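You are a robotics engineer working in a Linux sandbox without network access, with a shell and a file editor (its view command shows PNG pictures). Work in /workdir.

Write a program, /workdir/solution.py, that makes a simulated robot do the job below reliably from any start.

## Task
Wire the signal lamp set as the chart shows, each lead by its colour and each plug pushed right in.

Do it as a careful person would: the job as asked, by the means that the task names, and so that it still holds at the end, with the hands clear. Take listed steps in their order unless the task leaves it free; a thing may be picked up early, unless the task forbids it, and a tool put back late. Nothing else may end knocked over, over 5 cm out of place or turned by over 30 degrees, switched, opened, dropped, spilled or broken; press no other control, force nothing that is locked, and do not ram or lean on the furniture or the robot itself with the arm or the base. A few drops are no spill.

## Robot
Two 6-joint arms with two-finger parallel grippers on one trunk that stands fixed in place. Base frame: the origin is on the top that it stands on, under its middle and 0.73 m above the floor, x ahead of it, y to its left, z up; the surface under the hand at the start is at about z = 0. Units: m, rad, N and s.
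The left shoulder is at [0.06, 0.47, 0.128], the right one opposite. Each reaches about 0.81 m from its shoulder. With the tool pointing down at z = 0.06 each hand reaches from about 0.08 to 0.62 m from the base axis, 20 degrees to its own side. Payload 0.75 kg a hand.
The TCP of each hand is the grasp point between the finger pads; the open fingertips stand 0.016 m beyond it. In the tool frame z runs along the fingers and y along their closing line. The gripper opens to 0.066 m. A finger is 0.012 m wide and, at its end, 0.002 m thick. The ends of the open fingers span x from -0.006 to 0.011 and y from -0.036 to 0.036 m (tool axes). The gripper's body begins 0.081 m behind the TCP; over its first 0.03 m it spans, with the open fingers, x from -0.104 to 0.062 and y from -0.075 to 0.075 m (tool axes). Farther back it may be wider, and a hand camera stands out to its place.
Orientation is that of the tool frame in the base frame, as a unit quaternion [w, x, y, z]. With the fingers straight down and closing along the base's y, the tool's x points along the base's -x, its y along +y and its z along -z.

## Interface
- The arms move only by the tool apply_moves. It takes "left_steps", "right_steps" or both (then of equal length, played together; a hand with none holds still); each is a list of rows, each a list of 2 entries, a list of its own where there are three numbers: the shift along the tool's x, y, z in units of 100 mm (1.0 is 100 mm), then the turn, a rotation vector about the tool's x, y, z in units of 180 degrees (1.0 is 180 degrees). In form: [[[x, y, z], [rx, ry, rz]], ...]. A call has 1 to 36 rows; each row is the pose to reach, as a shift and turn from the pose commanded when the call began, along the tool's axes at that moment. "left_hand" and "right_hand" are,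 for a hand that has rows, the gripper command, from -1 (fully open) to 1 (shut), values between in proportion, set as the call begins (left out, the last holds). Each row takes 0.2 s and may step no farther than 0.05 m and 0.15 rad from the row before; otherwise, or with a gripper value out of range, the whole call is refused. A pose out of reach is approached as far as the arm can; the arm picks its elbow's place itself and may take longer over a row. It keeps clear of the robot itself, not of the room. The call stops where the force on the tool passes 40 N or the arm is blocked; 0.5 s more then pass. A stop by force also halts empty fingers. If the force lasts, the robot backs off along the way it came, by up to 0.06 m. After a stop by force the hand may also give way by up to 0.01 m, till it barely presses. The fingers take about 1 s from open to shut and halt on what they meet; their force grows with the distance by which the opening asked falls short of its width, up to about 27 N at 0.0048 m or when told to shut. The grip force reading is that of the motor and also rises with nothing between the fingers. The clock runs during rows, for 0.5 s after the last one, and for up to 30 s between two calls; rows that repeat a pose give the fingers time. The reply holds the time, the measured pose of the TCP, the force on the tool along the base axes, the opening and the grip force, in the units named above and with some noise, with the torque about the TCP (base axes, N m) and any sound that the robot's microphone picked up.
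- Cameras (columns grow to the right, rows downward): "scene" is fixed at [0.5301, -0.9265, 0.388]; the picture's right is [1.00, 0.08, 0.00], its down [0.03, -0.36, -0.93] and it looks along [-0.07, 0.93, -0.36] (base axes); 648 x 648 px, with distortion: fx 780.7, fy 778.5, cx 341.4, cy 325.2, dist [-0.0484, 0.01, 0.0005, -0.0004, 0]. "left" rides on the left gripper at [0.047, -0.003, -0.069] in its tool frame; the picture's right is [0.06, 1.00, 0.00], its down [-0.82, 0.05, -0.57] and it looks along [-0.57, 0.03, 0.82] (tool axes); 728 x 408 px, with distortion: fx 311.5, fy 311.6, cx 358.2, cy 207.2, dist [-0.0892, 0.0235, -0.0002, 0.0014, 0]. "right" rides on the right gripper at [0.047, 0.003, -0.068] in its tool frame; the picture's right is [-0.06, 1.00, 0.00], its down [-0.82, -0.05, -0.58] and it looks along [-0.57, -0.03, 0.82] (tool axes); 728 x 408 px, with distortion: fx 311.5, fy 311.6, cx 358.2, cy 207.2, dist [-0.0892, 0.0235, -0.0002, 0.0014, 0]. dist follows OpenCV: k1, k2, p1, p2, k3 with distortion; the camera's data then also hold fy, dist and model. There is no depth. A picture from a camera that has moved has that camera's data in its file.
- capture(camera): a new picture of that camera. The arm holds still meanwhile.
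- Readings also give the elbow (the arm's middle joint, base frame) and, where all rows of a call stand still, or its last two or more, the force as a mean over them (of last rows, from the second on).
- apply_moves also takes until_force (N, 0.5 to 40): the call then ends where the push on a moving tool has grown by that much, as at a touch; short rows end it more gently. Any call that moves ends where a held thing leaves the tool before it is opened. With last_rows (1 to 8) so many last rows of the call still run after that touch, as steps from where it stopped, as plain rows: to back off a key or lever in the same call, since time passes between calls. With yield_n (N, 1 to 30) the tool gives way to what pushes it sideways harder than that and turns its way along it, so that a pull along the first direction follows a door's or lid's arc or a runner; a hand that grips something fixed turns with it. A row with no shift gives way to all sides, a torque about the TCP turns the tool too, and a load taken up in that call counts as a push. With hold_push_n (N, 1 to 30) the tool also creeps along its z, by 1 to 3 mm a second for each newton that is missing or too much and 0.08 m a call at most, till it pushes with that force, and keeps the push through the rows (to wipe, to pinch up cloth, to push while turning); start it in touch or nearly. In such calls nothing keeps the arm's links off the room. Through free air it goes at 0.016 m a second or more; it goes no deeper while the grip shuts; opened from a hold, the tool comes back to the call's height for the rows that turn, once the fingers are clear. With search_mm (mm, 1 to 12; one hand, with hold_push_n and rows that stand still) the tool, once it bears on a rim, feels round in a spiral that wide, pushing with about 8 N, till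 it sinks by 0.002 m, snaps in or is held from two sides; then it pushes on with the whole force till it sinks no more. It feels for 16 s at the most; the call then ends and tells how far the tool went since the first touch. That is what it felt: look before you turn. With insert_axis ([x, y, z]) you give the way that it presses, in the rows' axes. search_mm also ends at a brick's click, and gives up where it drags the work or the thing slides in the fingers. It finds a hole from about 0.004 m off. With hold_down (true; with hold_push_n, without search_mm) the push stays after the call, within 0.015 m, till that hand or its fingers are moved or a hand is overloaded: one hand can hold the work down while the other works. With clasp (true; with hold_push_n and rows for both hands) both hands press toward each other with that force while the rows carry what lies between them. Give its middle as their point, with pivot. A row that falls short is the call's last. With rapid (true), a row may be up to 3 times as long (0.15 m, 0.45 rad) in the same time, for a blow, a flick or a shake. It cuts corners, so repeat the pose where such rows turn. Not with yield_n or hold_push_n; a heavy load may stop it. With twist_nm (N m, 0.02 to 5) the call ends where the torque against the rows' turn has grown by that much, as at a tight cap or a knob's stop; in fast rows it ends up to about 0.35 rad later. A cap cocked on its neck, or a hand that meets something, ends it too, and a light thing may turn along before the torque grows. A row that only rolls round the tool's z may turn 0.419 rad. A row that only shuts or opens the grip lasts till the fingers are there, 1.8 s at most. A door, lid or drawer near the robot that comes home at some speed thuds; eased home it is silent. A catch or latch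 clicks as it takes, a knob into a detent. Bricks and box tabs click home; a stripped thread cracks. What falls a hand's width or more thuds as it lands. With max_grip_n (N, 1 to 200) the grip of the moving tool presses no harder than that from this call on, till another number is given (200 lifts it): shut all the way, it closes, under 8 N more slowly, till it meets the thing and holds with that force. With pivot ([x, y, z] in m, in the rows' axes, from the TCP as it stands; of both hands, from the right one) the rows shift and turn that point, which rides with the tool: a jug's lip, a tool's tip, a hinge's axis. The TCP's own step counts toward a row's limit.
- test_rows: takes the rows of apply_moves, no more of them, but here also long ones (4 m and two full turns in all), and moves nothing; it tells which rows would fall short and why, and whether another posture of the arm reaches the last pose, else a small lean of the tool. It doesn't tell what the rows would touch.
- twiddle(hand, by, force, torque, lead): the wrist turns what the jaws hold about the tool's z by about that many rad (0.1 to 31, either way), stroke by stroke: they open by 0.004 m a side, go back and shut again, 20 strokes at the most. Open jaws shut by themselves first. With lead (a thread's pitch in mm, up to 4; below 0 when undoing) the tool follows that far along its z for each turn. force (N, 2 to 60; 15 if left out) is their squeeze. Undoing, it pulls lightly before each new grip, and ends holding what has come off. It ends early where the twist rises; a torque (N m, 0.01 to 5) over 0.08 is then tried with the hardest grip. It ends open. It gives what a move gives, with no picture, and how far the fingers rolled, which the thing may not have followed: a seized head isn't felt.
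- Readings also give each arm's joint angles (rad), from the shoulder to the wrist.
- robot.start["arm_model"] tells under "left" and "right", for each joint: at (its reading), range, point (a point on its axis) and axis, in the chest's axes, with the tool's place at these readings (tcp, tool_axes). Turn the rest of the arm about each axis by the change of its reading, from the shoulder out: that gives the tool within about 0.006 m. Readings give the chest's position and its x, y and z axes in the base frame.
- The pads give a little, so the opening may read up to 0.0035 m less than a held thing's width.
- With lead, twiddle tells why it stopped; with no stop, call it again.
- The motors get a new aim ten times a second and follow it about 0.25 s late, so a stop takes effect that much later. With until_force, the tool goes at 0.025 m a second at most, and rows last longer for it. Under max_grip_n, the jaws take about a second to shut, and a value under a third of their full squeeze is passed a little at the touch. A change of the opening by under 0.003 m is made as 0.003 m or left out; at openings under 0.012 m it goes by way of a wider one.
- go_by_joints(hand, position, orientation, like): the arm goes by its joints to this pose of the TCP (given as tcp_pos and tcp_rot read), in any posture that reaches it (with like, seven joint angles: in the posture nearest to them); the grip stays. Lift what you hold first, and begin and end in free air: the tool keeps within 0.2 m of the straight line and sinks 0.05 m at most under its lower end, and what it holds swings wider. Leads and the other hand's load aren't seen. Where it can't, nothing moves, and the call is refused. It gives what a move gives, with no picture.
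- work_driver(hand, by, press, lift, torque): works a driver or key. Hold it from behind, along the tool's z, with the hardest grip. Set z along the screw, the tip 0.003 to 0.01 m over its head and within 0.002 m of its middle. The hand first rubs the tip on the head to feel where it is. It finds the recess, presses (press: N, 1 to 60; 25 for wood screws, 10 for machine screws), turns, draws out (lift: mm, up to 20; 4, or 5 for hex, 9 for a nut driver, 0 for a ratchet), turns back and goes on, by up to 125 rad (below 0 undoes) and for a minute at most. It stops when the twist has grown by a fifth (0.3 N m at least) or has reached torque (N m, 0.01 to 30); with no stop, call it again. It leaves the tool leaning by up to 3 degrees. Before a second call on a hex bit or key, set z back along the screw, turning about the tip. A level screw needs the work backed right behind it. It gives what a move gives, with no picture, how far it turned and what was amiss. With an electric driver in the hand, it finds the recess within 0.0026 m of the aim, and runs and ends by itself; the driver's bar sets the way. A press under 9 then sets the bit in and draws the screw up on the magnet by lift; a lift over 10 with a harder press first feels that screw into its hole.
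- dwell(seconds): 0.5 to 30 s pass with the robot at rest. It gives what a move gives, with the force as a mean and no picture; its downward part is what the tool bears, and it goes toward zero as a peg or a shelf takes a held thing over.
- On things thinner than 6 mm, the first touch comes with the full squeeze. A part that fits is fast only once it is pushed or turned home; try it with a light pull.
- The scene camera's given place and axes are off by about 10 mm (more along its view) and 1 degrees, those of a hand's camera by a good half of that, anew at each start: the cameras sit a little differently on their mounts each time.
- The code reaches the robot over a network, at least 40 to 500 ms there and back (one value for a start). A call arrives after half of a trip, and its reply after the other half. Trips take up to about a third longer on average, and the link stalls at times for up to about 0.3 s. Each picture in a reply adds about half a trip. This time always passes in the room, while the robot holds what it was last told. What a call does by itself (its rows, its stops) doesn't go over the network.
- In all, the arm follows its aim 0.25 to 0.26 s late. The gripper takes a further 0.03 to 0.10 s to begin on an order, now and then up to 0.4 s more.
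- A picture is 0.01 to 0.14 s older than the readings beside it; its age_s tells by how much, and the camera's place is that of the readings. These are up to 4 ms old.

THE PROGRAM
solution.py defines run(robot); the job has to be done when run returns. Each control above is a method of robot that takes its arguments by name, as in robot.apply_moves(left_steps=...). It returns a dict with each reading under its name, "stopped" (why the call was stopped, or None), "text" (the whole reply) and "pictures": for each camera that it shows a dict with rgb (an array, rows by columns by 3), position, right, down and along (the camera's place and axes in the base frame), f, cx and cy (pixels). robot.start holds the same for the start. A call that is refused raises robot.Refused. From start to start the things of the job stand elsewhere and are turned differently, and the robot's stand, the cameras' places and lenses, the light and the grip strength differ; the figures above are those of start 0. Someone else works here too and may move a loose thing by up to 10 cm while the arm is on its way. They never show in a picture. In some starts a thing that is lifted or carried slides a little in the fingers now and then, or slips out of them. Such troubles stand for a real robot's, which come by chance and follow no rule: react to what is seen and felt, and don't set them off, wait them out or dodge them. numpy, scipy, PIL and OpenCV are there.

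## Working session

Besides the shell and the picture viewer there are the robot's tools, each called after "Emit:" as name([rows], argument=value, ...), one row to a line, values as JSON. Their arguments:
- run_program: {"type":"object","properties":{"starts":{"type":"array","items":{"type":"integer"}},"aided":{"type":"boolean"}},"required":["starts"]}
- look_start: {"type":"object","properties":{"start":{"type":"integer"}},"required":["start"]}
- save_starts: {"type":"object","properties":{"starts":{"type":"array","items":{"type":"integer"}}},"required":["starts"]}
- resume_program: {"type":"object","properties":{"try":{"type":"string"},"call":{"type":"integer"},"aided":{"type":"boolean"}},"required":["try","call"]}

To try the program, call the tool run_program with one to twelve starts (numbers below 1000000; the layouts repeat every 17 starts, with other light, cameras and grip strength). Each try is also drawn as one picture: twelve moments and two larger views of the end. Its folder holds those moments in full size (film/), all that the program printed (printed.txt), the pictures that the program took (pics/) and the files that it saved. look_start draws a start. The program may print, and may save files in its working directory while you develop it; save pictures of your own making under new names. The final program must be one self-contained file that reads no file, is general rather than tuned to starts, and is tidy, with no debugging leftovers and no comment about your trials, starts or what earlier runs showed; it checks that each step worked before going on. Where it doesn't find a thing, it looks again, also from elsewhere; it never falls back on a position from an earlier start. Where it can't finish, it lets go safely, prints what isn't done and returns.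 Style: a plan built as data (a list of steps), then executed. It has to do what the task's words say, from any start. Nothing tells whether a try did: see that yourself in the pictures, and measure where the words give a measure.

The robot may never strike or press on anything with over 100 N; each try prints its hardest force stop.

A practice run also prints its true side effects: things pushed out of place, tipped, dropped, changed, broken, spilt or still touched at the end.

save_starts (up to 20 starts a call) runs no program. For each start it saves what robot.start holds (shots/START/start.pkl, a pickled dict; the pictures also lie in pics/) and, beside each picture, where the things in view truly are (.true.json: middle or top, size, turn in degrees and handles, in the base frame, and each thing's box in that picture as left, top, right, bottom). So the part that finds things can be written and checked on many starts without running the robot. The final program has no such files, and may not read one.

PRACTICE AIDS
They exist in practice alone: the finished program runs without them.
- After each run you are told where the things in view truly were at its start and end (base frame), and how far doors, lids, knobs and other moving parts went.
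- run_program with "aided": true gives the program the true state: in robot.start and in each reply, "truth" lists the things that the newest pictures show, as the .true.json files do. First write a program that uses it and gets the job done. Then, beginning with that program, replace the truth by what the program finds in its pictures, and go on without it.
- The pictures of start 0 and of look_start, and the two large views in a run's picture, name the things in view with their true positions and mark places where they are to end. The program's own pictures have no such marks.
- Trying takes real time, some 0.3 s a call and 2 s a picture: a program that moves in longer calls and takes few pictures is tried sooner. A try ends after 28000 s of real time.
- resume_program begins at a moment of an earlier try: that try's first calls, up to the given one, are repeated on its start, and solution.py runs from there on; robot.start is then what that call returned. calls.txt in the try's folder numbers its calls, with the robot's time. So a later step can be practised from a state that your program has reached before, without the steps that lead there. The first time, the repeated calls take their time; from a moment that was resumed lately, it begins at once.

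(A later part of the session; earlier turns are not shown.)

```bash
cd /workdir && cat src/a_base.py && cat src/f_job.py
```

```text
"""Wires the signal lamp set as its chart shows.

The hands' cameras find the set, which also serves to put the arms' readings right, and the chart gives
each socket's colour. From that a plan is built. Each plug is picked up, made upright in the fingers
(by a swing about its pin, or by passing it to the other hand), guided into its socket by sight and
pushed till it snaps. At the end all plugs are looked at again and the hands are taken away.
"""
from collections import namedtuple
from copy import copy

import cv2
import numpy as np
from scipy import ndimage
from scipy.spatial.transform import Rotation

UP = np.array([0.0, 0.0, 1.0])
LEVEL = np.array([1.0, 1.0, 0.0])
PAD = np.array([0.0, 0.0, 0.0125])          # where the fingertips hold a thing (tool axes)


class Trouble(Exception):
    """A step did not work out."""


def cheapest(options):
    """Of (cost, choice) pairs, the choice with the least finite cost, else None."""
    cost, choice = min(options, key=lambda option: option[0], default=(np.inf, None))
    return choice if np.isfinite(cost) else None


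def thriftiest(options, more):
    """The least (cost, choice) once more(choice) is added, which is worked out only where it matters."""
    best = (np.inf, None)
    for cost, choice in sorted(options, key=lambda option: option[0]):
        if cost < best[0]:
            best = min(best, (cost + more(choice), choice), key=lambda option: option[0])
    return best


# ---------------------------------------------------------------- geometry

def unit(v):
    v = np.asarray(v, float)
    return v / np.maximum(np.linalg.norm(v, axis=-1, keepdims=True), 1e-12)


def turn(rotvec):
    return cv2.Rodrigues(np.array(rotvec, float))[0]


def turn_of(matrix):
    return Rotation.from_matrix(matrix[:3, :3]).as_rotvec()


def pose(place=(0, 0, 0), axes=None):
    frame = np.eye(4)
    frame[:3, 3] = place
    if axes is not None:
        frame[:3, :3] = axes
    return frame


def inverse(frame):
    return pose(-frame[:3, :3].T @ frame[:3, 3], frame[:3, :3].T)


def carry(frame, points):
    return np.asarray(points, float) @ frame[:3, :3].T + frame[:3, 3]


def nudge(change, about=(0, 0, 0)):
    """The motion that turns by change[3:] about a point and shifts by change[:3]."""
    axes = turn(change[3:])
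    return pose(np.add(about, change[:3]) - axes @ about, axes)


def aim(heading, tilt):
    """Tool axes: fingers tilted from straight down toward a heading, camera below (degrees)."""
    return turn(np.radians(heading) * UP) @ turn([0, np.radians(180 - tilt), 0])


def put(point, place, axes):
    """The tool pose with these axes that has a point of the tool at a place."""
    return pose(np.asarray(place) - axes @ point, axes)


def heading_of(v):
    return np.degrees(np.arctan2(v[1], v[0]))


# -------------------------------------------------------------- kinematics

class Linkage:
    """An arm's joints: swing, upper arm's rise, elbow, forearm roll, wrist bend, tool roll."""

    LOW = np.radians([-170, 5, 16, -170, 16, -170])
    HIGH = np.radians([170, 170, 160, 170, 120, 170])

    def __init__(self, model, chest):
        points = np.array(model["point"])
        self.shoulder = points[1] + chest
        self.upper = np.linalg.norm(points[3] - points[1])
        self.fore = np.linalg.norm(points[5] - points[3])
        self.hand = np.linalg.norm(np.array(model["tcp"]) - points[5])

    def links(self, q):
        """Elbow, wrist and tool pose at these joint angles."""
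        axes = turn([0, 0, q[0]]) @ turn([0, -q[1], 0])
        elbow = self.shoulder + self.upper * axes[:, 0]
        axes = axes @ turn([0, q[2], 0])
        wrist = elbow + self.fore * axes[:, 0]
        axes = axes @ turn([q[3], 0, 0]) @ turn([0, q[4], 0]) @ turn([q[5], 0, 0])
        tool = pose(wrist + self.hand * axes[:, 0], axes @ turn([0, np.pi / 2, 0]))
        return elbow, wrist, tool

    def tool(self, q):
        return self.links(q)[2]

    def joints(self, tool):
        """Joint angles for a tool pose; the elbow comes out straight where it is too far."""
        reach = tool[:3, 3] - self.hand * tool[:3, 2] - self.shoulder
        span = np.linalg.norm(reach)
        cosine = (span ** 2 - self.upper ** 2 - self.fore ** 2) / (2 * self.upper * self.fore)
        elbow = np.arccos(np.clip(cosine, -1, 1))
        rise = np.arcsin(reach[2] / span) + np.arctan2(
            self.fore * np.sin(elbow), self.upper + self.fore * np.cos(elbow))
        swing = np.arctan2(reach[1], reach[0])
        forearm = turn([0, 0, swing]) @ turn([0, elbow - rise, 0])
        w = forearm.T @ tool[:3, :3] @ turn([0, -np.pi / 2, 0])
        return np.array([swing, rise, elbow, np.arctan2(w[1, 0], -w[2, 0]),
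                         np.arccos(np.clip(w[0, 0], -1, 1)), np.arctan2(w[0, 1], w[0, 2])])

    def slack(self, tool):
        """Degrees left to the nearest joint limit; negative where the pose is out of reach."""
        q = self.joints(tool)
        return np.degrees(min(np.min(q - self.LOW), np.min(self.HIGH - q)))

    def levers(self, q, point=PAD):
        """How a point of the tool moves with each joint, a row for each."""
        place = carry(self.tool(q), point)
        return np.array([carry(self.tool(q + step), point) - place for step in np.eye(6) * 1e-5]) / 1e-5

    def drawn_in(self, tool):
        """The pose, shifted level toward the shoulder as far as it lies beyond an easy reach."""
        reach = tool[:3, 3] - self.hand * tool[:3, 2] - self.shoulder
        level = np.sqrt((0.985 * (self.upper + self.fore)) ** 2 - reach[2] ** 2)
        return pose(reach * LEVEL * min(level / np.hypot(*reach[:2]) - 1, 0)) @ tool

    def between(self, first, last, share):
        """A pose on the way by the joints, no lower than the straight way would be."""
        q = (1 - share) * self.joints(first) + share * self.joints(last)
        tool = self.tool(q)
        sag = (1 - share) * first[2, 3] + share * last[2, 3] - tool[2, 3]
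        q[1] += max(sag, 0) / np.hypot(*(tool[:3, 3] - self.shoulder)[:2])
        return self.tool(q)


# ---------------------------------------------------------------- pictures

def camera_pose(picture):
    axes = np.column_stack([picture["right"], picture["down"], picture["along"]])
    return pose(picture["position"], Rotation.from_matrix(axes).as_matrix())


class View:
    """A picture with its lens, and the camera's pose in the frame that is worked in."""

    def __init__(self, picture, frame=None):
        self.rgb = np.asarray(picture["rgb"], np.float32)
        self.focal = np.array([picture["f"], picture.get("fy", picture["f"])])
        self.centre = np.array([picture["cx"], picture["cy"]])
        self.dist = np.array(picture.get("dist", np.zeros(5)), float)
        self.frame = camera_pose(picture) if frame is None else frame
        self.clear = np.ones(self.rgb.shape[:2], np.float32)

    def project(self, points, frame=None):
        p = carry(inverse(self.frame if frame is None else frame), points)
        depth = np.maximum(p[..., 2], 1e-4)
        x, y = p[..., 0] / depth, p[..., 1] / depth
        r2 = np.minimum(x * x + y * y, 3.0)
        k1, k2, p1, p2, k3 = self.dist
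        radial = 1 + r2 * (k1 + r2 * (k2 + r2 * k3))
        xc, yc = np.clip(x, -2, 2), np.clip(y, -2, 2)
        bent = np.stack([x * radial + 2 * p1 * xc * yc + p2 * (r2 + 2 * xc * xc),
                         y * radial + 2 * p2 * xc * yc + p1 * (r2 + 2 * yc * yc)], -1)
        return bent * self.focal + self.centre

    def at_height(self, pixels, height):
        """Where the rays through some pixels reach a height."""
        flat = (np.asarray(pixels, float).reshape(-1, 1, 2) - self.centre) / self.focal
        xy = cv2.undistortPoints(flat, np.eye(3), self.dist).reshape(-1, 2)
        rays, eye = np.column_stack([xy, np.ones(len(xy))]) @ self.frame[:3, :3].T, self.frame[:3, 3]
        return eye + rays * (height - eye[2]) / rays[:, 2:]

    def covered(self, corners, margin=0):
        """The pixels that a body with these corners covers, with so many more round them."""
        mask = np.zeros_like(self.clear)
        if carry(inverse(self.frame), corners)[:, 2].min() > 0.02:
            cv2.fillConvexPoly(mask, cv2.convexHull(np.round(self.project(corners)).astype(np.int32)), 1)
        return cv2.dilate(mask, disc(margin))

    def hide(self, corners):
        self.clear = self.clear * (1 - self.covered(corners))


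def sample(image, pixels):
    """Values of an image at pixels (any shape, x and y last); zero outside it."""
    flat = np.clip(pixels, -9, 9999).reshape(-1, 2).astype(np.float32)
    padded = np.zeros((-(-len(flat) // 1024) * 1024, 2), np.float32)
    padded[:len(flat)] = flat
    values = cv2.remap(image, padded.reshape(-1, 1024, 2), None, cv2.INTER_LINEAR)
    return values.reshape(len(padded), -1)[:len(flat)].reshape(pixels.shape[:-1] + image.shape[2:])


def blur(image, sigma):
    return cv2.GaussianBlur(image, (0, 0), sigma)


def disc(radius):
    return cv2.getStructuringElement(cv2.MORPH_ELLIPSE, (2 * radius + 1, 2 * radius + 1))


def ramp(value, low, high):
    return np.clip((value - low) / (high - low), 0, 1).astype(np.float32)


def fit_outline(field, clear, outline, start, spread, reaches, contrast, now=None):
    """Moves a model till its outline lies on the edges where a field falls off.

    outline(parameters) gives pixels on the outline and their outward normals. Returns the
    parameters and, for each point, whether it is in view and whether it lies on an edge.
    """
    start, spread = np.array(start, float), np.array(spread, float)
    now = start if now is None else now
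    for reach in reaches:
        points, normals = outline(now)
        offsets = np.arange(-reach - 1.5, reach + 1.6, 0.5)
        probes = points[:, None] + offsets[:, None] * normals[:, None]
        values = field(probes)
        free = sample(clear, probes) > 0.99
        fall = (values[:, :-4] - values[:, 4:]) * (free[:, :-4] & free[:, 4:])
        offsets = offsets[2:-2]
        peaks = (fall[:, 1:-1] >= fall[:, :-2]) & (fall[:, 1:-1] >= fall[:, 2:])
        appeal = np.minimum(fall[:, 1:-1], 3 * contrast) * np.exp(-0.7 * (offsets[1:-1] / reach) ** 2)
        best = np.argmax(appeal * peaks, axis=1) + 1
        rows = np.arange(len(points))
        before, peak, after = fall[rows, best - 1], fall[rows, best], fall[rows, best + 1]
        fine = np.clip((after - before) / np.maximum(2 * peak - before - after, 1e-6), -1, 1) / 4
        edges = points + (offsets[best] + fine)[:, None] * normals
        trust = ramp(peak, 0.4 * contrast, contrast) * peaks[rows, best - 1]
        slopes = np.column_stack([
            np.sum((outline(now + step)[0] - points) * normals, 1) / 0.01
            for step in np.diag(spread * 0.01)])
        gaps = np.sum((edges - points) * normals, 1)
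        change = np.zeros(len(now))
        for _ in range(4):
            weight = trust / (1 + ((gaps - slopes @ change) / (0.3 * reach)) ** 2)
            change = np.linalg.solve(slopes.T @ (slopes * weight[:, None]) + np.eye(len(now)),
                                     slopes.T @ (weight * gaps) + (start - now) / spread)
        now = now + change * spread
    on_edge = (trust > 0.5) & (np.abs(gaps - slopes @ change) < 1.2)
    return now, free.all(axis=1), on_edge


def sideways(first, second):
    """Unit normals on the left of the picture's steps from first to second."""
    step = unit(second - first)
    return np.stack([step[..., 1], -step[..., 0]], -1)



# ------------------------------------------------------------------ the job

FRONT, REAR = 0.0225, 0.04      # how far from its tip a plug is held to pass it on, and to plug it in
SLEEVE = 0.055                  # and to push it home, bearing on the end of its body
STEADY, STANDING = 0.009, 0.0115        # how deep its pin is in before that, at least and as a rule
OVERRUN = PIN + 0.003           # fingers that have gone down so far have slid on it
LANE = [0.05, 0.22], [0.16, 0.21]       # along the row of sockets, how far ahead the plugs are carried
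UPRIGHT = 30                    # the fingers' angle to a plug that is ready to go in
STEEPEST = 78                   # the most from which it can be swung there; else it is laid down and taken anew
INWARD, OUTWARD = -60, 30       # headings of the left hand, which works best inward; the right one's are mirrored
ASIDE, NARROW = 0.032, 0.023    # openings round a plug
CORD = 0.36
# The way on which a cord is led out from its plugged end: ahead, toward the hand's own side, up, and the hand's tilt.
PAYING_OUT = (0.1, 0.06, 0.21, 55), (0.14, 0.15, 0.14, 48), (0.16, 0.2, 0.04, 38)
# The way of fingertips that sweep across the row: how far ahead, how high, and the hand's tilt.
SWEEPING = ((0.016, 0.06, 0), (0.016, SET_Z, 0), (0.04, SET_Z, 15), (0.092, SET_Z, 20), (0.105, 0.024, 25),
            (0.13, 0.02, 25))

# Where the pin is aimed try by try, in mm along the camera's line, in which its place is least sure.
AIMS = 0, 0, -2, 2, -3.5, 3.5, 0, -2, 2
# Pushes in N, each with a sway in mm that frees a pin which binds.
LIGHT_PUSHES = (7, 0), (9, 0), (11, 0), (13, 0), (13, -1.5), (14, 1.5), (15, -2.5), (16, 2.5), (18, 0)
FIRM_PUSHES = ((13, 0), (17, 0), (20, 0), (23, 0), (24, -1), (25, 1), (27, 0), (27, -1.5), (27, 1.5), (30, 0),
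               (30, -1), (30, 1), (32, 0))


def across(heading):
    """The closing line of a hand that leans toward a heading with its camera below."""
    return aim(heading, 0)[:, 1]


def second_hold(first):
    """How another hand can take a plug that is held in this way, clear of the first one's fingers, or None."""
    options = []
    outward = unit(np.cross([0, 1, 0], FINGER[4] - FINGER[3]))
    for back, shallow in grid(np.arange(0, 0.0041, 0.001), [0, 0.001, 0.002]):
        held = gripped(REAR + back, UPRIGHT, 0.0005 - shallow)
        gap = np.min((carry(holding(first, [0, -1, 0], held), FINGER[2:4]) - FINGER[3]) @ outward)
        if gap > 0.0045:
            options.append((back + 2 * shallow + 3 * max(0.0075 - gap, 0), held))
    return cheapest(options)


class Job:
    def __init__(self, robot):
        self.robot = robot
        self.home = set()                                   # sockets whose plug has snapped in
        self.hands = [Hand(robot, side, self.home) for side in ("left", "right")]
        self.bench = Bench(self.hands)
        self.wiring = None                                  # each socket's colour
        self.lying = {colour: [] for colour in COLOURS}     # loose plugs, as last seen
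        self.mistaken = []                                  # places where a plug seemed to lie, but didn't
        self.scene_frame = None                             # the scene camera's true pose
        self.carried = None                                 # the colour of the plug picked up last
        self.troubled = False                               # whether the last step broke off

    def other(self, hand):
        return self.hands[1 - self.hands.index(hand)]
< truncated lines 330-773 >
...meeting(giver, taker, colour, socket, wanted)
        if giving is None:
            return False
        self.park(taker)
        self.bring(giver, colour, giving)
        way = [taker.linkage.drawn_in(taking(0.12))]
        for _ in range(2):
            self.check_grip(giver, colour)
            wanted = second_hold(giver.held) or wanted
            taker.move(*way, taking(0.04), width=0.045)
            self.bench.observe(taker, taker.look())
            taker.move(taking(0.008), step=0.012)
            taker.settle(PAD, carry(taking(0), PAD), 0.0017, tries=4)
            taker.grip(0)
            if taker.has_body and taker.width < giver.width + 0.0012:
                break
            taker.grip(0.045)
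            way = []
        else:
            taker.move(taker.linkage.drawn_in(taking(0.12)))
            self.park(taker)
            return False
        passed = giver.held.moved(inverse(taker.tool) @ giver.tool)
        taker.held = gripped(passed.from_tip(PAD), passed.angle)
        giver.let_go(0.04)
        self.back_away(giver)
        self.check_grip(taker, colour)
        return True

    def make_upright(self, colour, socket):
        """Gets the plug into the hand that is to plug it in, held by its rear and nearly along the fingers."""
        if socket in self.bench.filled:
            return
        swung = False
        for attempt in range(7):
            hand = self.holder()
            suits = self.suits(hand, socket)
            usable = suits and 0.027 < hand.held.from_tip(PAD) < 0.048 and 0 < hand.held.angle < STEEPEST
            cost = self.plugging(hand, socket, hand.held)[0]
            if usable and (hand.held.angle > UPRIGHT + 11 + attempt or hand.held.angle < UPRIGHT - 2 and cost > 40):
                self.swing(hand, colour)
                swung = True
            elif usable and np.isfinite(cost):
                ends = self.plugged_ends(colour)
                if swung and not ends:
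                    self.turn_out(hand)
                elif colour in (self.bench.filled.get(socket - 1), self.bench.filled.get(socket + 1)):
                    self.pay_out(hand, ends[0])
                return
            elif suits or not self.hand_over(hand, self.other(hand), colour, socket):
                self.lay_down(hand, colour, turned=suits)
                self.pick(colour, socket)
        raise Trouble("the plug sits badly in the fingers")

    def slant(self, hand, socket):
        """The way from a socket along which a hand comes in, so that no joint has to turn back against its friction."""
        inward = unit((hand.linkage.shoulder - self.bench.socket(socket)) * LEVEL)
        return UP + 0.35 * inward + 0.35 * hand.sign * np.cross(inward, UP)

    def hover(self, hand, colour, socket, line, heights):
        """Comes down toward the socket, looking at each height. Gives the colours of cords across the pin."""
        bench, slant = self.bench, self.slant(hand, socket)
        for height in heights:
            hand.move(pose(height * slant) @ holding(bench.seated(socket, 0.002), line, hand.held), step=0.01)
            view = hand.look()
            hand.held = hand.find_held(view, colour)
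            if not bench.observe(hand, view):
                self.scene()
            if bench.shifted:
                raise Trouble("the set is not where it was")
        frame = hand.tool @ hand.held.frame([0, 1, 0])
        return [each for each in {colour, *bench.filled.values()}
                if cord_across_pin(view, each, frame, bench.socket(socket), RING_COLOURS[socket])]

    def enter(self, hand, colour, socket, beyond):
        """Lowers the pin into the socket's mouth, aiming so far beyond it. Tells whether it went in."""
        tip, mouth = hand.held.at(0), self.bench.socket(socket) + beyond * np.cross(hand.tool[:3, 1], UP)
        hand.shift(tip, mouth + 0.002 * UP + 0.004 * self.slant(hand, socket))
        hand.settle(tip, mouth + 0.002 * UP, 0.0012, tries=2)
        if np.linalg.norm(carry(hand.tool, tip) - mouth) > 0.009:
            raise Trouble("the way to the socket is blocked")
        for push in (2, 2, 4, 6):
            if carry(hand.tool, tip)[2] > SET_Z - 0.0035:
                hand.shove(tip, mouth, push)
        view = hand.look()
        seen = carry(hand.tool, hand.find_held(view, colour).at(0))
        self.bench.observe(hand, view)
        return carry(hand.tool, tip)[2] < SET_Z - 0.0025 and np.linalg.norm((seen - mouth) * LEVEL) < 0.005

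    def draw_out(self, hand, socket):
        """Lifts the pin straight off the socket's mouth. Tells whether it came free."""
        tip, mouth = hand.held.at(0), self.bench.socket(socket)
        for pull in (2, 3, 5, 7):
            if carry(hand.tool, tip)[2] < SET_Z - 0.001:
                hand.shove(tip, mouth, -pull)
        if carry(hand.tool, tip)[2] < SET_Z - 0.002:
            return False
        hand.shift(tip, mouth + 0.012 * UP)
        return True

    def press_in(self, hand, socket, pushes, enough):
        """Pushes the plug down, harder each time, till it snaps or the hand is deep enough; seats it and lets go."""
        def depth():
            return SET_Z + from_tip - carry(hand.tool, point)[2]

        from_tip, mouth = hand.held.from_tip(PAD), self.bench.socket(socket)
        point, outward = hand.held.at(from_tip), unit((mouth - hand.linkage.shoulder) * LEVEL)
        for push, sway in pushes:
            hand.shove(point, mouth + 0.001 * sway * outward, push)
            if socket in self.home or push >= FIRM_PUSHES[0][0] and depth() > enough:
                break
        if socket in self.home and depth() < OVERRUN:
            hand.shove(point, mouth, min(push + 5, 32))
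        hand.let_up()
        hand.let_go(0.02)
        self.bench.loosen(0.001)

    def plug_in(self, colour, socket):
        """Comes in low from the front and puts the plug in far enough for it to stand.

        Where its own cord crosses the pin, the plug is lifted out over it and comes down behind it.
        Another cord is pushed back with the pin, which is then lifted out of its bight.
        """
        hand, bench = self.holder(), self.bench
        if socket in bench.filled:
            return
        self.park(self.other(hand))
        self.scene()
        self.follow_set()
        line = self.plugging(hand, socket, hand.held)[1]

        def over(ahead, gap):
            return hand.leaned(pose(ahead * bench.set[:3, 0]) @ holding(bench.seated(socket, gap), line, hand.held))

        self.bring(hand, colour, over(0.08, 0.02))
        hand.socket = socket
        heights, lifts, aims = (0.018, 0.009), [0.08, 0.1, 0.08, 0.06], list(AIMS)
        while aims:
            cords = self.hover(hand, colour, socket, line, heights)
            if cords and lifts:
                lift, heights = lifts.pop(0), (0.018, 0.009)
                way = ([(0, lift), (-0.02, lift), (-0.02, 0.025)] if colour in cords
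                       else [(-0.018, 0.012), (-0.012, lift / 2), (0, lift / 2)])
                hand.move(*(over(*stop) for stop in way), step=0.015)
            elif not self.enter(hand, colour, socket, 0.001 * aims.pop(0)) and self.draw_out(hand, socket):
                heights = (0.009,)
            else:
                break
        else:
            raise Trouble("the pin did not find the socket")
        bench.filled[socket] = colour
        self.press_in(hand, socket, LIGHT_PUSHES, STEADY)
        if socket in self.home:
            self.leave(hand)

    def take_sleeve(self, hand, socket, leaning):
        """Shuts the fingers on a standing plug's sleeve, and rights it if it leans.

        Their opening tells the sleeve from the body and from the cord.
        """
        standing = self.bench.seated(socket, -STANDING)
        point, place = gripped(SLEEVE, UPRIGHT, 0.005 if leaning else 0).at(SLEEVE), (leaning or standing).at(SLEEVE)
        for _ in range(4):
            hand.shift(point, place)
            hand.settle(point, place, 0.002, tries=1)
            height = carry(hand.tool, point)[2]
            if height > place[2] + 0.002 and hand.force[2] > 7:
                raise Trouble("the fingers have come down on something")
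            hand.grip(0)
            if hand.width < 0.0005:
                break
            if 0.003 < hand.width < 0.007:
                if leaning:
                    hand.shift(point, standing.at(SLEEVE + 0.003))
                hand.held = standing.moved(inverse(hand.tool))
                return
            place[2] = height + (0.004 if hand.width > 0.003 else -0.004)
            hand.grip(0.02)
        raise Trouble("the fingers missed the standing plug")

    def push_home(self, colour, socket):
        """Takes the standing plug by its sleeve, which bears a harder push than its smooth body does."""
        bench = self.bench
        if socket in self.home:
            return
        if socket not in bench.filled:
            raise Trouble("no plug stands in the socket")
        sleeve, leaning = bench.seated(socket, -STANDING).at(SLEEVE), None
        hand = min(self.hands, key=lambda hand: np.linalg.norm(carry(hand.tool, PAD) - sleeve))
        if bench.shifted or np.linalg.norm(carry(hand.tool, PAD) - sleeve) > 0.05:
            hand, leaning = self.return_to(colour, socket)
        self.take_sleeve(hand, socket, leaning)
        self.press_in(hand, socket, FIRM_PUSHES, OVERRUN)
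        self.leave(hand)
        if socket not in self.home:
            raise Trouble("the plug did not snap home")

    def leave(self, hand):
        hand.move(hand.tool @ pose([0, 0, -0.06]))
        self.park(hand)

    def return_to(self, colour, socket):
        """Brings a hand back to a socket where a plug was left standing, and makes sure that it does.

        Gives the hand and, if looks from two sides show that the plug leans, its pose.
        """
        bench, held, views = self.bench, gripped(SLEEVE, UPRIGHT), []
        hand = min(self.hands, key=lambda hand: self.plugging(hand, socket, held)[0])
        line, standing = self.plugging(hand, socket, held)[1], bench.seated(socket, -STANDING)

        def taking(back, turned=0.0):
            return holding(standing, turn(turned * UP) @ line, held) @ pose([0, 0, -back])

        self.put_down()
        self.park(self.other(hand))
        aside = min(taking(0.04, -0.6), taking(0.04, 0.6), key=lambda tool: bench.strain(hand, tool, ASIDE))
        for tool in (hand.leaned(aside), taking(0.03)):
            hand.travel(tool, width=ASIDE)
            views.append(hand.look())
            bench.observe(hand, views[-1])
        seen = find_standing(views, colour, bench.socket(socket))
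        leaning = seen if seen.score > 0.65 and np.linalg.norm(seen.axis * LEVEL) > 0.14 else None
        if seen.score < 0.38:
            del bench.filled[socket]
            self.home.discard(socket)
            raise Trouble(f"the {colour} plug does not stand in {SOCKET_NAMES[socket]}")
        if socket not in self.home:
            shift = pose((leaning or bench.seated(socket, -STANDING)).at(SLEEVE) - standing.at(SLEEVE))
            hand.socket = socket
            hand.move(shift @ taking(0.03), shift @ taking(0.008), step=0.008, width=0.02)
        return hand, leaning

    def inspect(self):
        """Makes sure that each plug still stands; one that doesn't show from above is looked at closely."""
        self.put_down()
        view = next(self.board_views([carry(self.bench.set, SOCKETS.mean(axis=0))]))
        for socket, colour in list(self.bench.filled.items()):
            if not stands(view, colour, self.bench.socket(socket)):
                self.return_to(colour, socket)

    def recover(self):
        """After trouble: lifts the hands and opens the empty ones. The set may have been moved."""
        self.troubled, self.bench.shifted = False, True
        seated = [self.bench.seated(socket).at(0) for socket in self.bench.filled]
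        for hand in self.hands:
            if hand.held and any(np.linalg.norm(hand.held.moved(hand.tool).at(0) - tip) < PIN for tip in seated):
                hand.held = None
            if hand.width < 0.02:
                hand.grip(0 if hand.held else 0.024)
            hand.move(hand.raised(hand.tool, 0.12))

    def put_down(self):
        if self.holder():
            self.lay_down(self.holder(), self.carried)

    def stand_clear(self):
        for hand in self.hands:
            if hand.held:
                hand.let_go(ASIDE)
            self.park(hand)


# ----------------------------------------------------------------- the plan

Step = namedtuple("Step", "aim actions arguments tries")

SURVEY = [Step("find the set and read the chart", ["find_set", "read_chart"], (), 3)]
CLEAR_UP = [Step("lay down what is still held", ["put_down"], (), 3),
            Step("take the hands away", ["stand_clear"], (), 3)]


def wiring_plan(wiring):
    """Lead by lead and from the middle of the row outward; a long lead comes last, outer end first."""
    leads = [sorted((socket for socket, each in enumerate(wiring) if each == colour), key=lambda s: abs(s - 3.5))
             for colour in COLOURS]
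    long = [lead for lead in leads if np.ptp(lead) > 4]
    plan = []
    for lead in [lead for lead in leads if lead not in long] + [lead[::-1] for lead in long]:
        plan.append(Step(f"clear {SOCKET_NAMES[lead[0]]} of cords", ["sweep"], (wiring[lead[0]], lead[0]), 1))
        for socket in lead:
            colour, name = wiring[socket], SOCKET_NAMES[socket]
            plan += [Step(f"put a {colour} plug into {name}", ["pick", "make_upright", "plug_in"], (colour, socket), 5),
                     Step(f"push the {colour} plug in {name} right in", ["push_home"], (colour, socket), 3)]
    return plan + [Step("see that all plugs have stayed in", ["inspect"], (), 1)]


def execute(job, step):
    """Carries out a step, beginning it anew after trouble. Tells whether it was done."""
    for _ in range(step.tries):
        try:
            if job.troubled:
                job.recover()
            for action in step.actions:
                getattr(job, action)(*step.arguments)
            return True
        except Exception as trouble:
            print(f"Trying to {step.aim}: {trouble}")
            job.troubled = True
    return False


def work_through(job, plan, rounds=1):
    """Goes through a plan till each step is done; a step that is done already takes no action."""
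    for _ in range(rounds):
        undone = [step for step in plan if not execute(job, step)]
        if not undone:
            return True
    for step in undone:
        print(f"NOT DONE: {step.aim}")
    return False


def run(robot):
    job = Job(robot)
    done = work_through(job, SURVEY) and work_through(job, wiring_plan(job.wiring), rounds=4)
    work_through(job, CLEAR_UP)
    print("All plugs are in and have snapped home." if done else "NOT DONE: the set is not fully wired")
```

```bash
cd /workdir && sed -n 55,290p src/f_job.py
```

```text
        self.scene_frame = None                             # the scene camera's true pose
        self.carried = None                                 # the colour of the plug picked up last
        self.troubled = False                               # whether the last step broke off

    def other(self, hand):
        return self.hands[1 - self.hands.index(hand)]

    def holder(self):
        return next((hand for hand in self.hands if hand.held), None)

    def park(self, hand):
        rest = pose([0.42, 0.42 * hand.sign, 0.22], aim(0, 10))
        if np.linalg.norm(hand.tool[:3, 3] - rest[:3, 3]) > 0.04:
            hand.travel(rest)

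    # --- looking round

    def viewpoint(self, hand, point, distance):
        """A pose from which the hand's camera sees a point beside its fingertips, or None."""
        options = []
        toward = heading_of(point - hand.linkage.shoulder)
        sight = hand.mount[:3, 3] + distance * unit([-0.25, 0, 1])
        for heading, tilt in grid([0, toward], np.arange(-10, 41, 5)):
            tool = put(sight, point, aim(heading, tilt))
            options.append((abs(tilt) + 0.1 * abs(heading) + self.bench.strain(hand, tool, OPEN), tool))
        return cheapest(options)

    def overlook(self, hand):
        """Looks for the set from above, as far as a held plug's cord allows. Tells whether it was found."""
        self.park(self.other(hand))
        for x, y, tilt in ((0.39, 0.16, 8), (0.44, 0.14, 18), (0.36, 0.2, -2), (0.42, 0.05, 22), (0.48, 0.2, 0)):
            tool = hand.linkage.drawn_in(pose([x, y * hand.sign, 0.24], aim(-10 * hand.sign, tilt)))
            if not hand.held or self.tether(self.carried, tool[:3, 3]) < 10:
                hand.travel(tool)
                view = hand.look(learn_mount=hand.width > 0.06)
                if self.bench.observe(hand, view, widely=True) and not self.bench.shifted:
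                    return True
        return False

    def find_set(self):
        for hand in self.hands:
            self.park(hand)
        for hand in self.hands:
            if not self.overlook(hand):
                raise Trouble(f"the {hand.side} hand's camera does not find the set")
            for y, z, heading, tilt in ((0.2, 0.15, 85, 10), (0.13, 0.13, 50, 28)):
                place = carry(self.bench.set, [0.06, y * hand.sign, z])
                hand.travel(hand.linkage.drawn_in(pose(place, aim(-heading * hand.sign, tilt))))
                self.bench.observe(hand, hand.look(learn_mount=True))
            self.park(hand)
        self.bench.shifted = False

    def follow_set(self):
        """Finds the set anew if it may have been moved. A plug that hinders this is laid down."""
        if self.bench.shifted and not any(map(self.overlook, [self.holder()] if self.holder() else self.hands)):
            self.put_down()
            raise Trouble("the set is out of sight")

    def scene(self):
        """A view of the scene camera, whose pose is put right by the set.

        Notes if the set has been moved far. While a plug is held, a lesser shift is left to the hand's close looks.
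        """
        bench = self.bench
        view = View(self.robot.capture(camera="scene")["pictures"]["scene"], self.scene_frame)
        here = find_face(view, SET_FACE, slid(bench.set, span(0.01, 0.005), span(0.01, 0.005), [0]))
        best = find_face(view, SET_FACE, slid(bench.set, span(0.11, 0.01), span(0.125, 0.0125), span(0.21, 0.07)))
        if best and self.scene_frame is None:
            self.scene_frame = view.frame = bench.set @ inverse(best.frame) @ view.frame
        elif best:
            far = np.abs(carry(best.frame - bench.set, SOCKETS)).max() > 0.03
            bench.shifted = far and best.hits > (here.hits + 30 if here else 0) or bench.shifted and not self.holder()
        return view

    def chart_views(self):
        """Views of the chart from either side, and last from the scene camera."""
        for x, y, z, heading, tilt in ((0.38, 0.2, 0.2, 140, 75), (0.42, 0.12, 0.18, 140, 83),
                                       (0.38, 0.3, 0.21, 132, 75)):
            for hand in self.hands:
                hand.move(pose([x, y * hand.sign, z], aim(-heading * hand.sign, tilt)))
                view = hand.look()
                self.park(hand)
                yield view
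        yield self.scene()

    def read_chart(self):
        """Reads each socket's colour off the chart: from one view, or from two that agree where they overlap."""
        bands = [slid(self.bench.set @ pose([-0.16, y, 0]), span(0.12, 0.015), span(0.06, 0.015), span(0.35, 0.07))
                 for y in span(0.2, 0.1)]
        readings = []
        for view in self.chart_views():
            for sighting in filter(None, (find_face(view, CHART_FACE, frames) for frames in bands)):
                dots = read_dots(view, sighting.frame)
                readings.append(dots)
                for other in (other for other in readings if len(dots & other) > 3):
                    sockets, colours = map(list, zip(*sorted(dots | other)))
                    if sockets == list(range(len(SOCKETS))) and all(colours.count(each) == 2 for each in COLOURS):
                        self.wiring, self.bench.chart = colours, sighting.frame
                        return
        raise Trouble("the chart could not be read")

    def lying_about(self, view, find, colour, radius):
        """What a finder sees of a lead, lying on the board or on the set; the clearest first."""
        for index in self.bench.filled:
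            hide_plug(view, self.bench.seated(index))
        for x, y, half_x, half_y, top in BLOCKS[:4]:
            view.hide(carry(self.bench.set, grid([x - half_x, x + half_x], [y - half_y, y + half_y], [SET_Z, top])))
        found = []
        for top in (BOARD_Z, SET_Z):
            for part in find(view, colour, top + radius):
                place = carry(inverse(self.bench.set), part.middle)
                on_set, off_board = outside(place, [[0, 0]], SET_HALF) < 0, outside(place, [BOARD_MIDDLE], BOARD_HALF)
                mistakes = sum(np.linalg.norm(part.middle - other) < 0.02 for other in self.mistaken)
                part.score -= 0.08 * on_set + 0.1 * (off_board > 0) + 0.15 * mistakes
                if on_set == (top == SET_Z) and off_board < 0.12 and -0.05 < place[0] < 0.3:
                    found.append(part)
        return sorted(found, key=lambda part: -part.score)

    def loose_plugs(self, view, colour):
        loose = 2 - list(self.bench.filled.values()).count(colour)
        return self.lying_about(view, find_plugs, colour, BODY_RADIUS)[:loose] if loose else []

    def board_views(self, likely):
        """Views of the board from above, of some likely places first."""
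        rest = [carry(self.bench.set, [x, y * side, BOARD_Z])
                for x, y in ((0.14, 0.3), (0.13, 0.09), (0.0, 0.3), (0.02, 0.1)) for side in (1, -1)]
        for place in likely + rest:
            hand = self.hands[int(place[1] < 0)]
            tool = self.viewpoint(hand, place, 0.27)
            if tool is not None:
                self.park(self.other(hand))
                hand.travel(tool, width=OPEN)
                view = hand.look()
                self.bench.observe(hand, view)
                yield view

    def seek(self, colour):
        """Looks over the board, where the lead was last seen first, till a loose plug shows."""
        view, before = self.scene(), self.lying[colour]
        self.follow_set()
        self.lying = {each: self.loose_plugs(view, each) for each in COLOURS}
        best = []
        for number, view in enumerate(self.board_views([plug.middle for plug in self.lying[colour] + before])):
            best = max(self.loose_plugs(view, colour), best, key=lambda plugs: plugs[0].score if plugs else 0)
            if best and best[0].score > 0.72 - 0.03 * number:
                break
        self.lying[colour] = [plug for plug in best if plug.score > max(best[0].score - 0.2, 0.45)]

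    # --- choosing poses

    def plugging(self, hand, socket, held):
        """The cost and closing line with which a hand best pushes a held plug into a socket."""
        options = []
        for heading in np.arange(20, 96, 7.5):
            line = self.bench.set[:3, :3] @ across(-heading * hand.sign)
            home, over = (holding(self.bench.seated(socket, gap), line, held) for gap in (-PIN, 0.02))
            cost = self.bench.strain(hand, home, 0.02, socket) + self.bench.strain(hand, over, 0.012, socket)
            hidden = socket + hand.sign in self.bench.filled or socket + 2 * hand.sign in self.bench.filled
            options.append((cost + 0.1 * abs(heading - 57) + 0.6 * hidden * max(heading - 50, 0), line))
        return min(options, key=lambda option: option[0])

    def suits(self, hand, socket):
        """Whether a hand gets at a socket with ease, or at least as well as the other."""
        own, others = (self.plugging(each, socket, gripped(REAR, UPRIGHT))[0] for each in (hand, self.other(hand)))
        return own <= max(others, 8)

    def picking(self, hand, plug, from_tip, wish):
        """The cost and pose with which a hand best takes a lying plug, near a wished angle."""
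        options = []
        for angle, lean, skew in grid(np.arange(55, 116, 5), span(24, 8), span(16, 8)):
            axis = turn(np.radians(skew) * UP) @ unit(plug.axis * LEVEL)
            line = turn(np.radians(lean) * axis) @ np.cross(axis, UP)
            taken = Plug(plug.at(from_tip) + (from_tip - BODY_MIDDLE) * axis, axis)
            options.append((0.4 * abs(angle - wish) + 0.025 * lean ** 2 + 0.06 * skew ** 2,
                            holding(taken, line, gripped(from_tip, angle))))
        return thriftiest(options, lambda tool: self.bench.strain(hand, tool, ASIDE))

    def plugged_ends(self, colour):
        """Where the cord leaves those plugs of a lead that are plugged in."""
        return [self.bench.seated(index).at(PLUG_END) for index, each in self.bench.filled.items() if each == colour]

    def tether(self, colour, point):
        """A cost for taking a plug to a point while the lead's other end is plugged in."""
        spans = [np.linalg.norm(end - point) for end in self.plugged_ends(colour)]
        return 0.01 * max(1000 * (max(spans, default=0) - 0.68 * CORD), 0) ** 2

    def stretch(self, hand, colour):
        """A cost for working a lead's loose plug over to a hand's own side of the board."""
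        return self.tether(colour, carry(self.bench.set, [0.16, 0.2 * hand.sign, BOARD_Z]))

    # --- the steps for one plug

    def sweep(self, colour, socket):
        """Draws shut fingertips across the gap between two plugs, which takes cords that lie there to the front."""
        bench = self.bench
        below, above = [i for i in bench.filled if i < socket], [i for i in bench.filled if i > socket]
        if socket in bench.filled or not below or not above:
            return
        self.put_down()
        self.scene()
        self.follow_set()
        gap = SOCKETS[[max(below), min(above)]].mean(axis=0)
        hand = self.hands[int(carry(bench.set, gap)[1] < 0)]

        def sweeping(x, z, tilt):
            axes = bench.set[:3, :3] @ aim(-20 * hand.sign, tilt)
            return hand.leaned(put(FINGER[3], carry(bench.set, [x, gap[1], z]), axes))

        if min(bench.clearance(hand, pose(0.02 * UP) @ sweeping(*stop), 0) for stop in SWEEPING) > 0.005:
            self.park(self.other(hand))
            hand.travel(sweeping(*SWEEPING[0]), width=0.002)
            bench.observe(hand, hand.look())
            hand.move(*(sweeping(*stop) for stop in SWEEPING), step=0.006)
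            hand.move(hand.raised(hand.tool, 0.12))
            bench.loosen(0.001)

    def check_grip(self, hand, colour):
        """Looks at the plug in the fingers and at the set."""
        view = hand.look()
        hand.held = hand.find_held(view, colour)
        self.bench.observe(hand, view)

    def straddle(self, hand, tool, ground):
        """Comes down round a lying thing till the fingertips are on the ground."""
        hand.move(pose(0.02 * UP) @ tool, step=0.012)
        hand.settle(PAD, carry(tool, PAD) + 0.012 * UP, 0.002, tries=2)
        lowest = carry(tool, gripper_hull(NARROW)[:4])[:, 2].min()
        hand.move(pose((ground - lowest) * UP) @ tool, step=0.005, width=NARROW, touching=True)
        hand.shove(PAD, carry(tool, PAD), 3)

    def fetch(self, colour, socket):
        """Takes a lead lightly by its cord and draws it out onto the open board."""
        bench, likely = self.bench, [plug.middle for plug in self.lying[colour]]
        end = (likely + [bench.socket(socket)])[0]
        for view in self.board_views(likely):
            options = []
```

```bash
cd /workdir && sed -n 290,510p src/f_job.py
```

```text
            options = []
            for piece in self.lying_about(view, find_cords, colour, CORD_RADIUS)[:20]:
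                cost = 400 * abs(np.linalg.norm(piece.middle - end) - 0.06) - 60 * piece.score
                free = all(np.linalg.norm(piece.middle - bench.socket(index)) > 0.045 for index in bench.filled)
                for hand in self.hands:
                    outward = piece.middle - hand.linkage.shoulder
                    if free and np.linalg.norm(outward) < 0.74:
                        options.append((cost + self.stretch(hand, colour),
                                        (hand, Plug(piece.middle, piece.axis * np.sign(piece.axis @ outward)))))
            choice = thriftiest(options, lambda choice: self.picking(*choice, BODY_MIDDLE, 70)[0])[1]
            if choice is not None:
                break
        else:
            raise Trouble(f"no part of the {colour} lead can be taken")
        hand, piece = choice
        self.mistaken.append(piece.middle)
        tool = self.picking(hand, piece, BODY_MIDDLE, 70)[1]
        self.park(self.other(hand))
        hand.travel(hand.raised(tool, piece.middle[2] + 0.05), width=ASIDE)
        self.straddle(hand, tool, piece.middle[2] - CORD_RADIUS)
        hand.grip(0.008)
        hand.shove(PAD, carry(tool, PAD), 4)
        hand.grip(0, force=2.5)
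        taken, end = carry(inverse(bench.set), [piece.middle, end])
        way = ([0.16, 0.28 * hand.sign, 0] - end) * LEVEL
        goal = np.clip(taken + unit(way) * np.clip(np.linalg.norm(way), 0.1, 0.18), [0.12, -0.38, 0], [0.22, 0.38, 1])
        slack = [place for place in carry(bench.set, np.linspace(taken, goal, 8)) if self.tether(colour, place) < 1]
        if slack and 0.001 < hand.width < 0.006:
            bench.shifted = True
            hand.move(hand.raised(hand.tool, taken[2] + 0.025),
                      hand.leaned(put(PAD, slack[-1] + 0.025 * UP, tool[:3, :3])), step=0.012)
        hand.grip(ASIDE)
        hand.move(hand.raised(hand.tool, 0.12))

    def best_pick(self, colour, socket, most):
        """The hand, loose plug, hold and pose that serve a socket best, or None if all cost more than so much."""
        options = []
        for hand in self.hands:
            suits = self.suits(hand, socket)
            from_tip, wish, extra = (REAR, 55, 0) if suits else (FRONT, 80, 25)
            for plug in self.lying[colour]:
                cost, tool = self.picking(hand, plug, from_tip, wish)
                if cost < most and suits and plug.moved(inverse(tool)).angle > STEEPEST:
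                    cost += self.stretch(hand, colour)
                if cost < most:
                    nearness = 300 * np.linalg.norm(plug.middle - self.bench.socket(socket))
                    options.append((cost + extra + nearness, (hand, plug, from_tip, tool)))
        return cheapest(options)

    def choose_plug(self, colour, socket):
        """Seeks a plug for a socket. One that is hidden or lies badly is drawn out first."""
        for most in (50, 70, 100, 200):
            self.seek(colour)
            choice = self.best_pick(colour, socket, most)
            if choice:
                return choice
            self.fetch(colour, socket)
        raise Trouble(f"no hand can take the {colour} plug")

    def come_over(self, colour, socket):
        """Brings a hand over a loose plug. Where a close look shows it lying otherwise, the choice is made anew."""
        choice = self.choose_plug(colour, socket)
        for _ in range(3):
            hand, plug, from_tip, tool = choice
            self.park(self.other(hand))
            hand.travel(hand.linkage.drawn_in(pose(0.02 * UP) @ tool @ pose([0, 0, -0.04])), width=ASIDE)
            view = hand.look()
            seen = find_again(view, colour, plug)
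            if seen and seen.axis @ plug.axis > 0:
                self.lying[colour].remove(plug)
                return hand, seen, from_tip, pose(seen.at(from_tip) - plug.at(from_tip)) @ tool
            self.lying[colour] = [seen] if seen else self.loose_plugs(view, colour)
            choice = self.best_pick(colour, socket, 100)
            if not choice:
                break
        self.mistaken.append(plug.middle)
        raise Trouble(f"the {colour} plug is not where it was seen")

    def pick(self, colour, socket):
        if self.carried != colour:
            self.put_down()
        if self.holder() or socket in self.bench.filled:
            return
        self.carried = colour
        hand, plug, from_tip, tool = self.come_over(colour, socket)
        self.straddle(hand, tool, plug.middle[2] - BODY_RADIUS)
        hand.grip(0)
        if not hand.has_body:
            hand.grip(ASIDE)
            raise Trouble(f"the fingers missed the {colour} plug")
        hand.held = gripped(from_tip, plug.moved(inverse(hand.tool)).angle)
        hand.move(hand.raised(hand.tool, plug.middle[2] + 0.07))
        self.check_grip(hand, colour)

    def free_spot(self, hand, colour, poses, wish):
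        """The poses that a hand needs, at the best place on the board and near a wished heading."""
        options = []
        here, loose = carry(hand.tool, PAD), sum(self.lying.values(), [])
        for x, y in grid(np.arange(0.11, 0.24, 0.03), np.arange(0.08, 0.41, 0.04) * hand.sign):
            spot = carry(self.bench.set, [x, y, BOARD_Z])
            crowd = 0.055 - min([0.055] + [np.linalg.norm(plug.middle - spot) for plug in loose])
            cost = 30 * np.linalg.norm(spot - here) + 1000 * crowd + self.tether(colour, spot + 0.1 * UP)
            for heading in span(105, 15):
                off = abs(heading - wish)
                options.append((cost + 0.05 * off + 0.01 * max(off - 60, 0) ** 2, (spot, heading)))
        choice = thriftiest(options, lambda each: sum(self.bench.strain(hand, tool, 0.02) for tool in poses(*each)))[1]
        if choice is None:
            raise Trouble("there is no free place on the board")
        return poses(*choice)

    def swing(self, hand, colour):
        """Stands the plug on its pin and swings the hand round it, holding it lightly, till it is upright."""
        def poses(spot, heading):
            axis = aim(heading, np.clip(64 - hand.held.angle, -6, 4))[:, 2]
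            return [holding(Plug(spot - BODY_MIDDLE * axis, axis), across(heading), held)
                    for held in (hand.held, gripped(hand.held.from_tip(PAD), UPRIGHT))]

        tool = self.free_spot(hand, colour, poses, INWARD * hand.sign)[0]
        hand.travel(pose(0.025 * UP) @ tool, height=0.12)
        hand.move(pose(0.002 * UP) @ tool, step=0.008)
        hand.bear_down(4, [hand.command] * 8, width=0, max_grip_n=10)
        way, third = np.sign(hand.held.angle - UPRIGHT), abs(hand.held.angle - UPRIGHT) / 3 + 2
        for last in (False, False, True):
            if last:
                hand.held = hand.find_held(hand.look(), colour)
                third = np.clip(way * (hand.held.angle - UPRIGHT), 0, third + 2)
            first = hand.command
            hand.bear_down(5, [nudge([0, 0, 0, *first[:3, 1] * angle], carry(first, PAD)) @ first
                               for angle in np.linspace(0, np.radians(way * third), 7)[1:]])
            hand.held = gripped(hand.held.from_tip(PAD) - 0.0007, hand.held.angle - way * third, hand.held.depth)
        hand.grip(0)
        hand.move(hand.raised(hand.tool, 0.09))
        self.check_grip(hand, colour)

    def turn_out(self, hand):
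        """Turns an upright plug till the hand points outward, which swings the loop of its cord to the front."""
        upright = Plug(carry(hand.tool, PAD) * LEVEL + 0.11 * UP, -UP)
        tool = hand.leaned(holding(upright, across(OUTWARD * hand.sign), hand.held))
        if np.isfinite(self.bench.strain(hand, tool, NARROW)):
            hand.move(tool)

    def pay_out(self, hand, end):
        """Lifts a cord whose other end is plugged in and leads it out, so that its loop doesn't fall along the row."""
        axes, heading = self.bench.set[:3, :3], INWARD * hand.sign
        tools = [hand.leaned(put(PAD, end + axes @ [x, y * hand.sign, z], aim(heading, tilt)))
                 for x, y, z, tilt in PAYING_OUT]
        if all(np.isfinite(self.bench.strain(hand, tool, NARROW)) for tool in tools):
            hand.move(*tools)

    def lay_down(self, hand, colour, turned=True):
        """Lays the held plug on the board, turned to suit this hand or pointing about as it does."""
        def poses(spot, heading):
            lying = Plug(spot + (BODY_RADIUS + 0.004) * UP, aim(heading, 90)[:, 2])
            return [holding(lying, -across(heading), gripped(BODY_MIDDLE, np.clip(hand.held.angle, 55, 110)))]

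        wish = INWARD * hand.sign if turned else heading_of(np.cross(UP, hand.tool[:3, 1]))
        tool = self.free_spot(hand, colour, poses, wish)[0]
        lowest = min(carry(tool, hand.held.at(place))[2] for place in (0, PLUG_END))
        tool[2, 3] += max(BOARD_Z + 0.006 - lowest, 0)
        hand.travel(pose(0.025 * UP) @ tool)
        hand.move(tool, step=0.006, touching=True)
        self.lying[colour].append(hand.held.moved(hand.tool))
        hand.let_go(ASIDE)
        hand.move(hand.raised(hand.tool, 0.1))

    def bring(self, hand, colour, tool):
        """Carries a plug along the front of the board, which keeps its cord ahead of the sockets."""
        first, last = (carry(inverse(self.bench.set) @ each, PAD)[1] for each in (hand.tool, tool))
        stops = [hand.raised(hand.tool, 0.1)]
        for share in np.linspace(0, 1, int(abs(first - last) / 0.08) + 1, endpoint=False):
            y = first + share * (last - first)
            place = carry(self.bench.set, [np.interp(abs(y), *LANE), y, 0.12])
            between = hand.linkage.between(hand.tool, tool, share)
            q = hand.linkage.joints(hand.leaned(put(PAD, place, between[:3, :3])))
            if self.tether(colour, place) < 1:
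                stops.append(hand.linkage.tool([*q[:5], hand.linkage.joints(between)[5]]))
        hand.move(*(stop for stop in stops if hand.slack(stop) > 0), tool)

    def meeting(self, giver, taker, colour, socket, wanted):
        """The giver's pose for a handover ahead of the set, the taker coming from the plug's other side."""
        options = []
        ahead = carry(self.bench.set, SOCKETS[socket] + [0.11, 0, 0.07])
        for x, y, z, heading, tilt, lean in grid(np.arange(0.42, 0.61, 0.02), span(0.12, 0.03), [0.12, 0.15, 0.18],
                                                 [75, 90, 105], [35, 45, 55], [0, 15, 30]):
            place = np.array([x, y, z])
            cost = (np.abs(place - ahead) @ [150, 40, 50] + 0.1 * abs(tilt - 40) + 0.1 * lean
                    + self.tether(colour, place + 0.02 * UP))
            options.append((cost, put(PAD, place, turn([0, -np.radians(lean), 0]) @ aim(-heading * taker.sign, tilt))))

        def giving(taking):
            return holding(wanted.moved(taking), -taking[:3, 1], giver.held)

        def strain(taking):
            backed = giving(taking) @ pose([0, 0, -0.045])
            return self.bench.strain(taker, taking, 0.045) + max(self.bench.strain(giver, giving(taking), 0.04),
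                                                                 self.bench.strain(giver, backed, 0.04))

        taking = thriftiest(options, strain)[1]
        return None if taking is None else giving(taking)

    def back_away(self, hand):
        """Takes a hand off a plug and along the front of the board, on its side so that the cord slides off it."""
        backed, roll = hand.tool @ pose([0, 0, -0.04]), turn(hand.sign * np.pi / 2 * UP)
        rolled = put(PAD, carry(backed, PAD) + 0.01 * UP, aim(heading_of(backed[:3, 2]), 55) @ roll)
        aside = put(PAD, carry(self.bench.set, [0.18, 0.27 * hand.sign, 0.17]), aim(-40 * hand.sign, 35) @ roll)
        hand.move(backed, hand.leaned(rolled), hand.leaned(aside))
        self.park(hand)

    def hand_over(self, giver, taker, colour, socket):
        """Passes the plug to the other hand, which must shut on it and nothing else. Tells whether it did."""
        def taking(back):
            return holding(giver.held.moved(giver.tool), -giver.tool[:3, 1], wanted) @ pose([0, 0, -back])

        wanted = second_hold(giver.held)
        giving = wanted and self.meeting(giver, taker, colour, socket, wanted)
        if giving is None:
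            return False
        self.park(taker)
        self.bring(giver, colour, giving)
        way = [taker.linkage.drawn_in(taking(0.12))]
        for _ in range(2):
```

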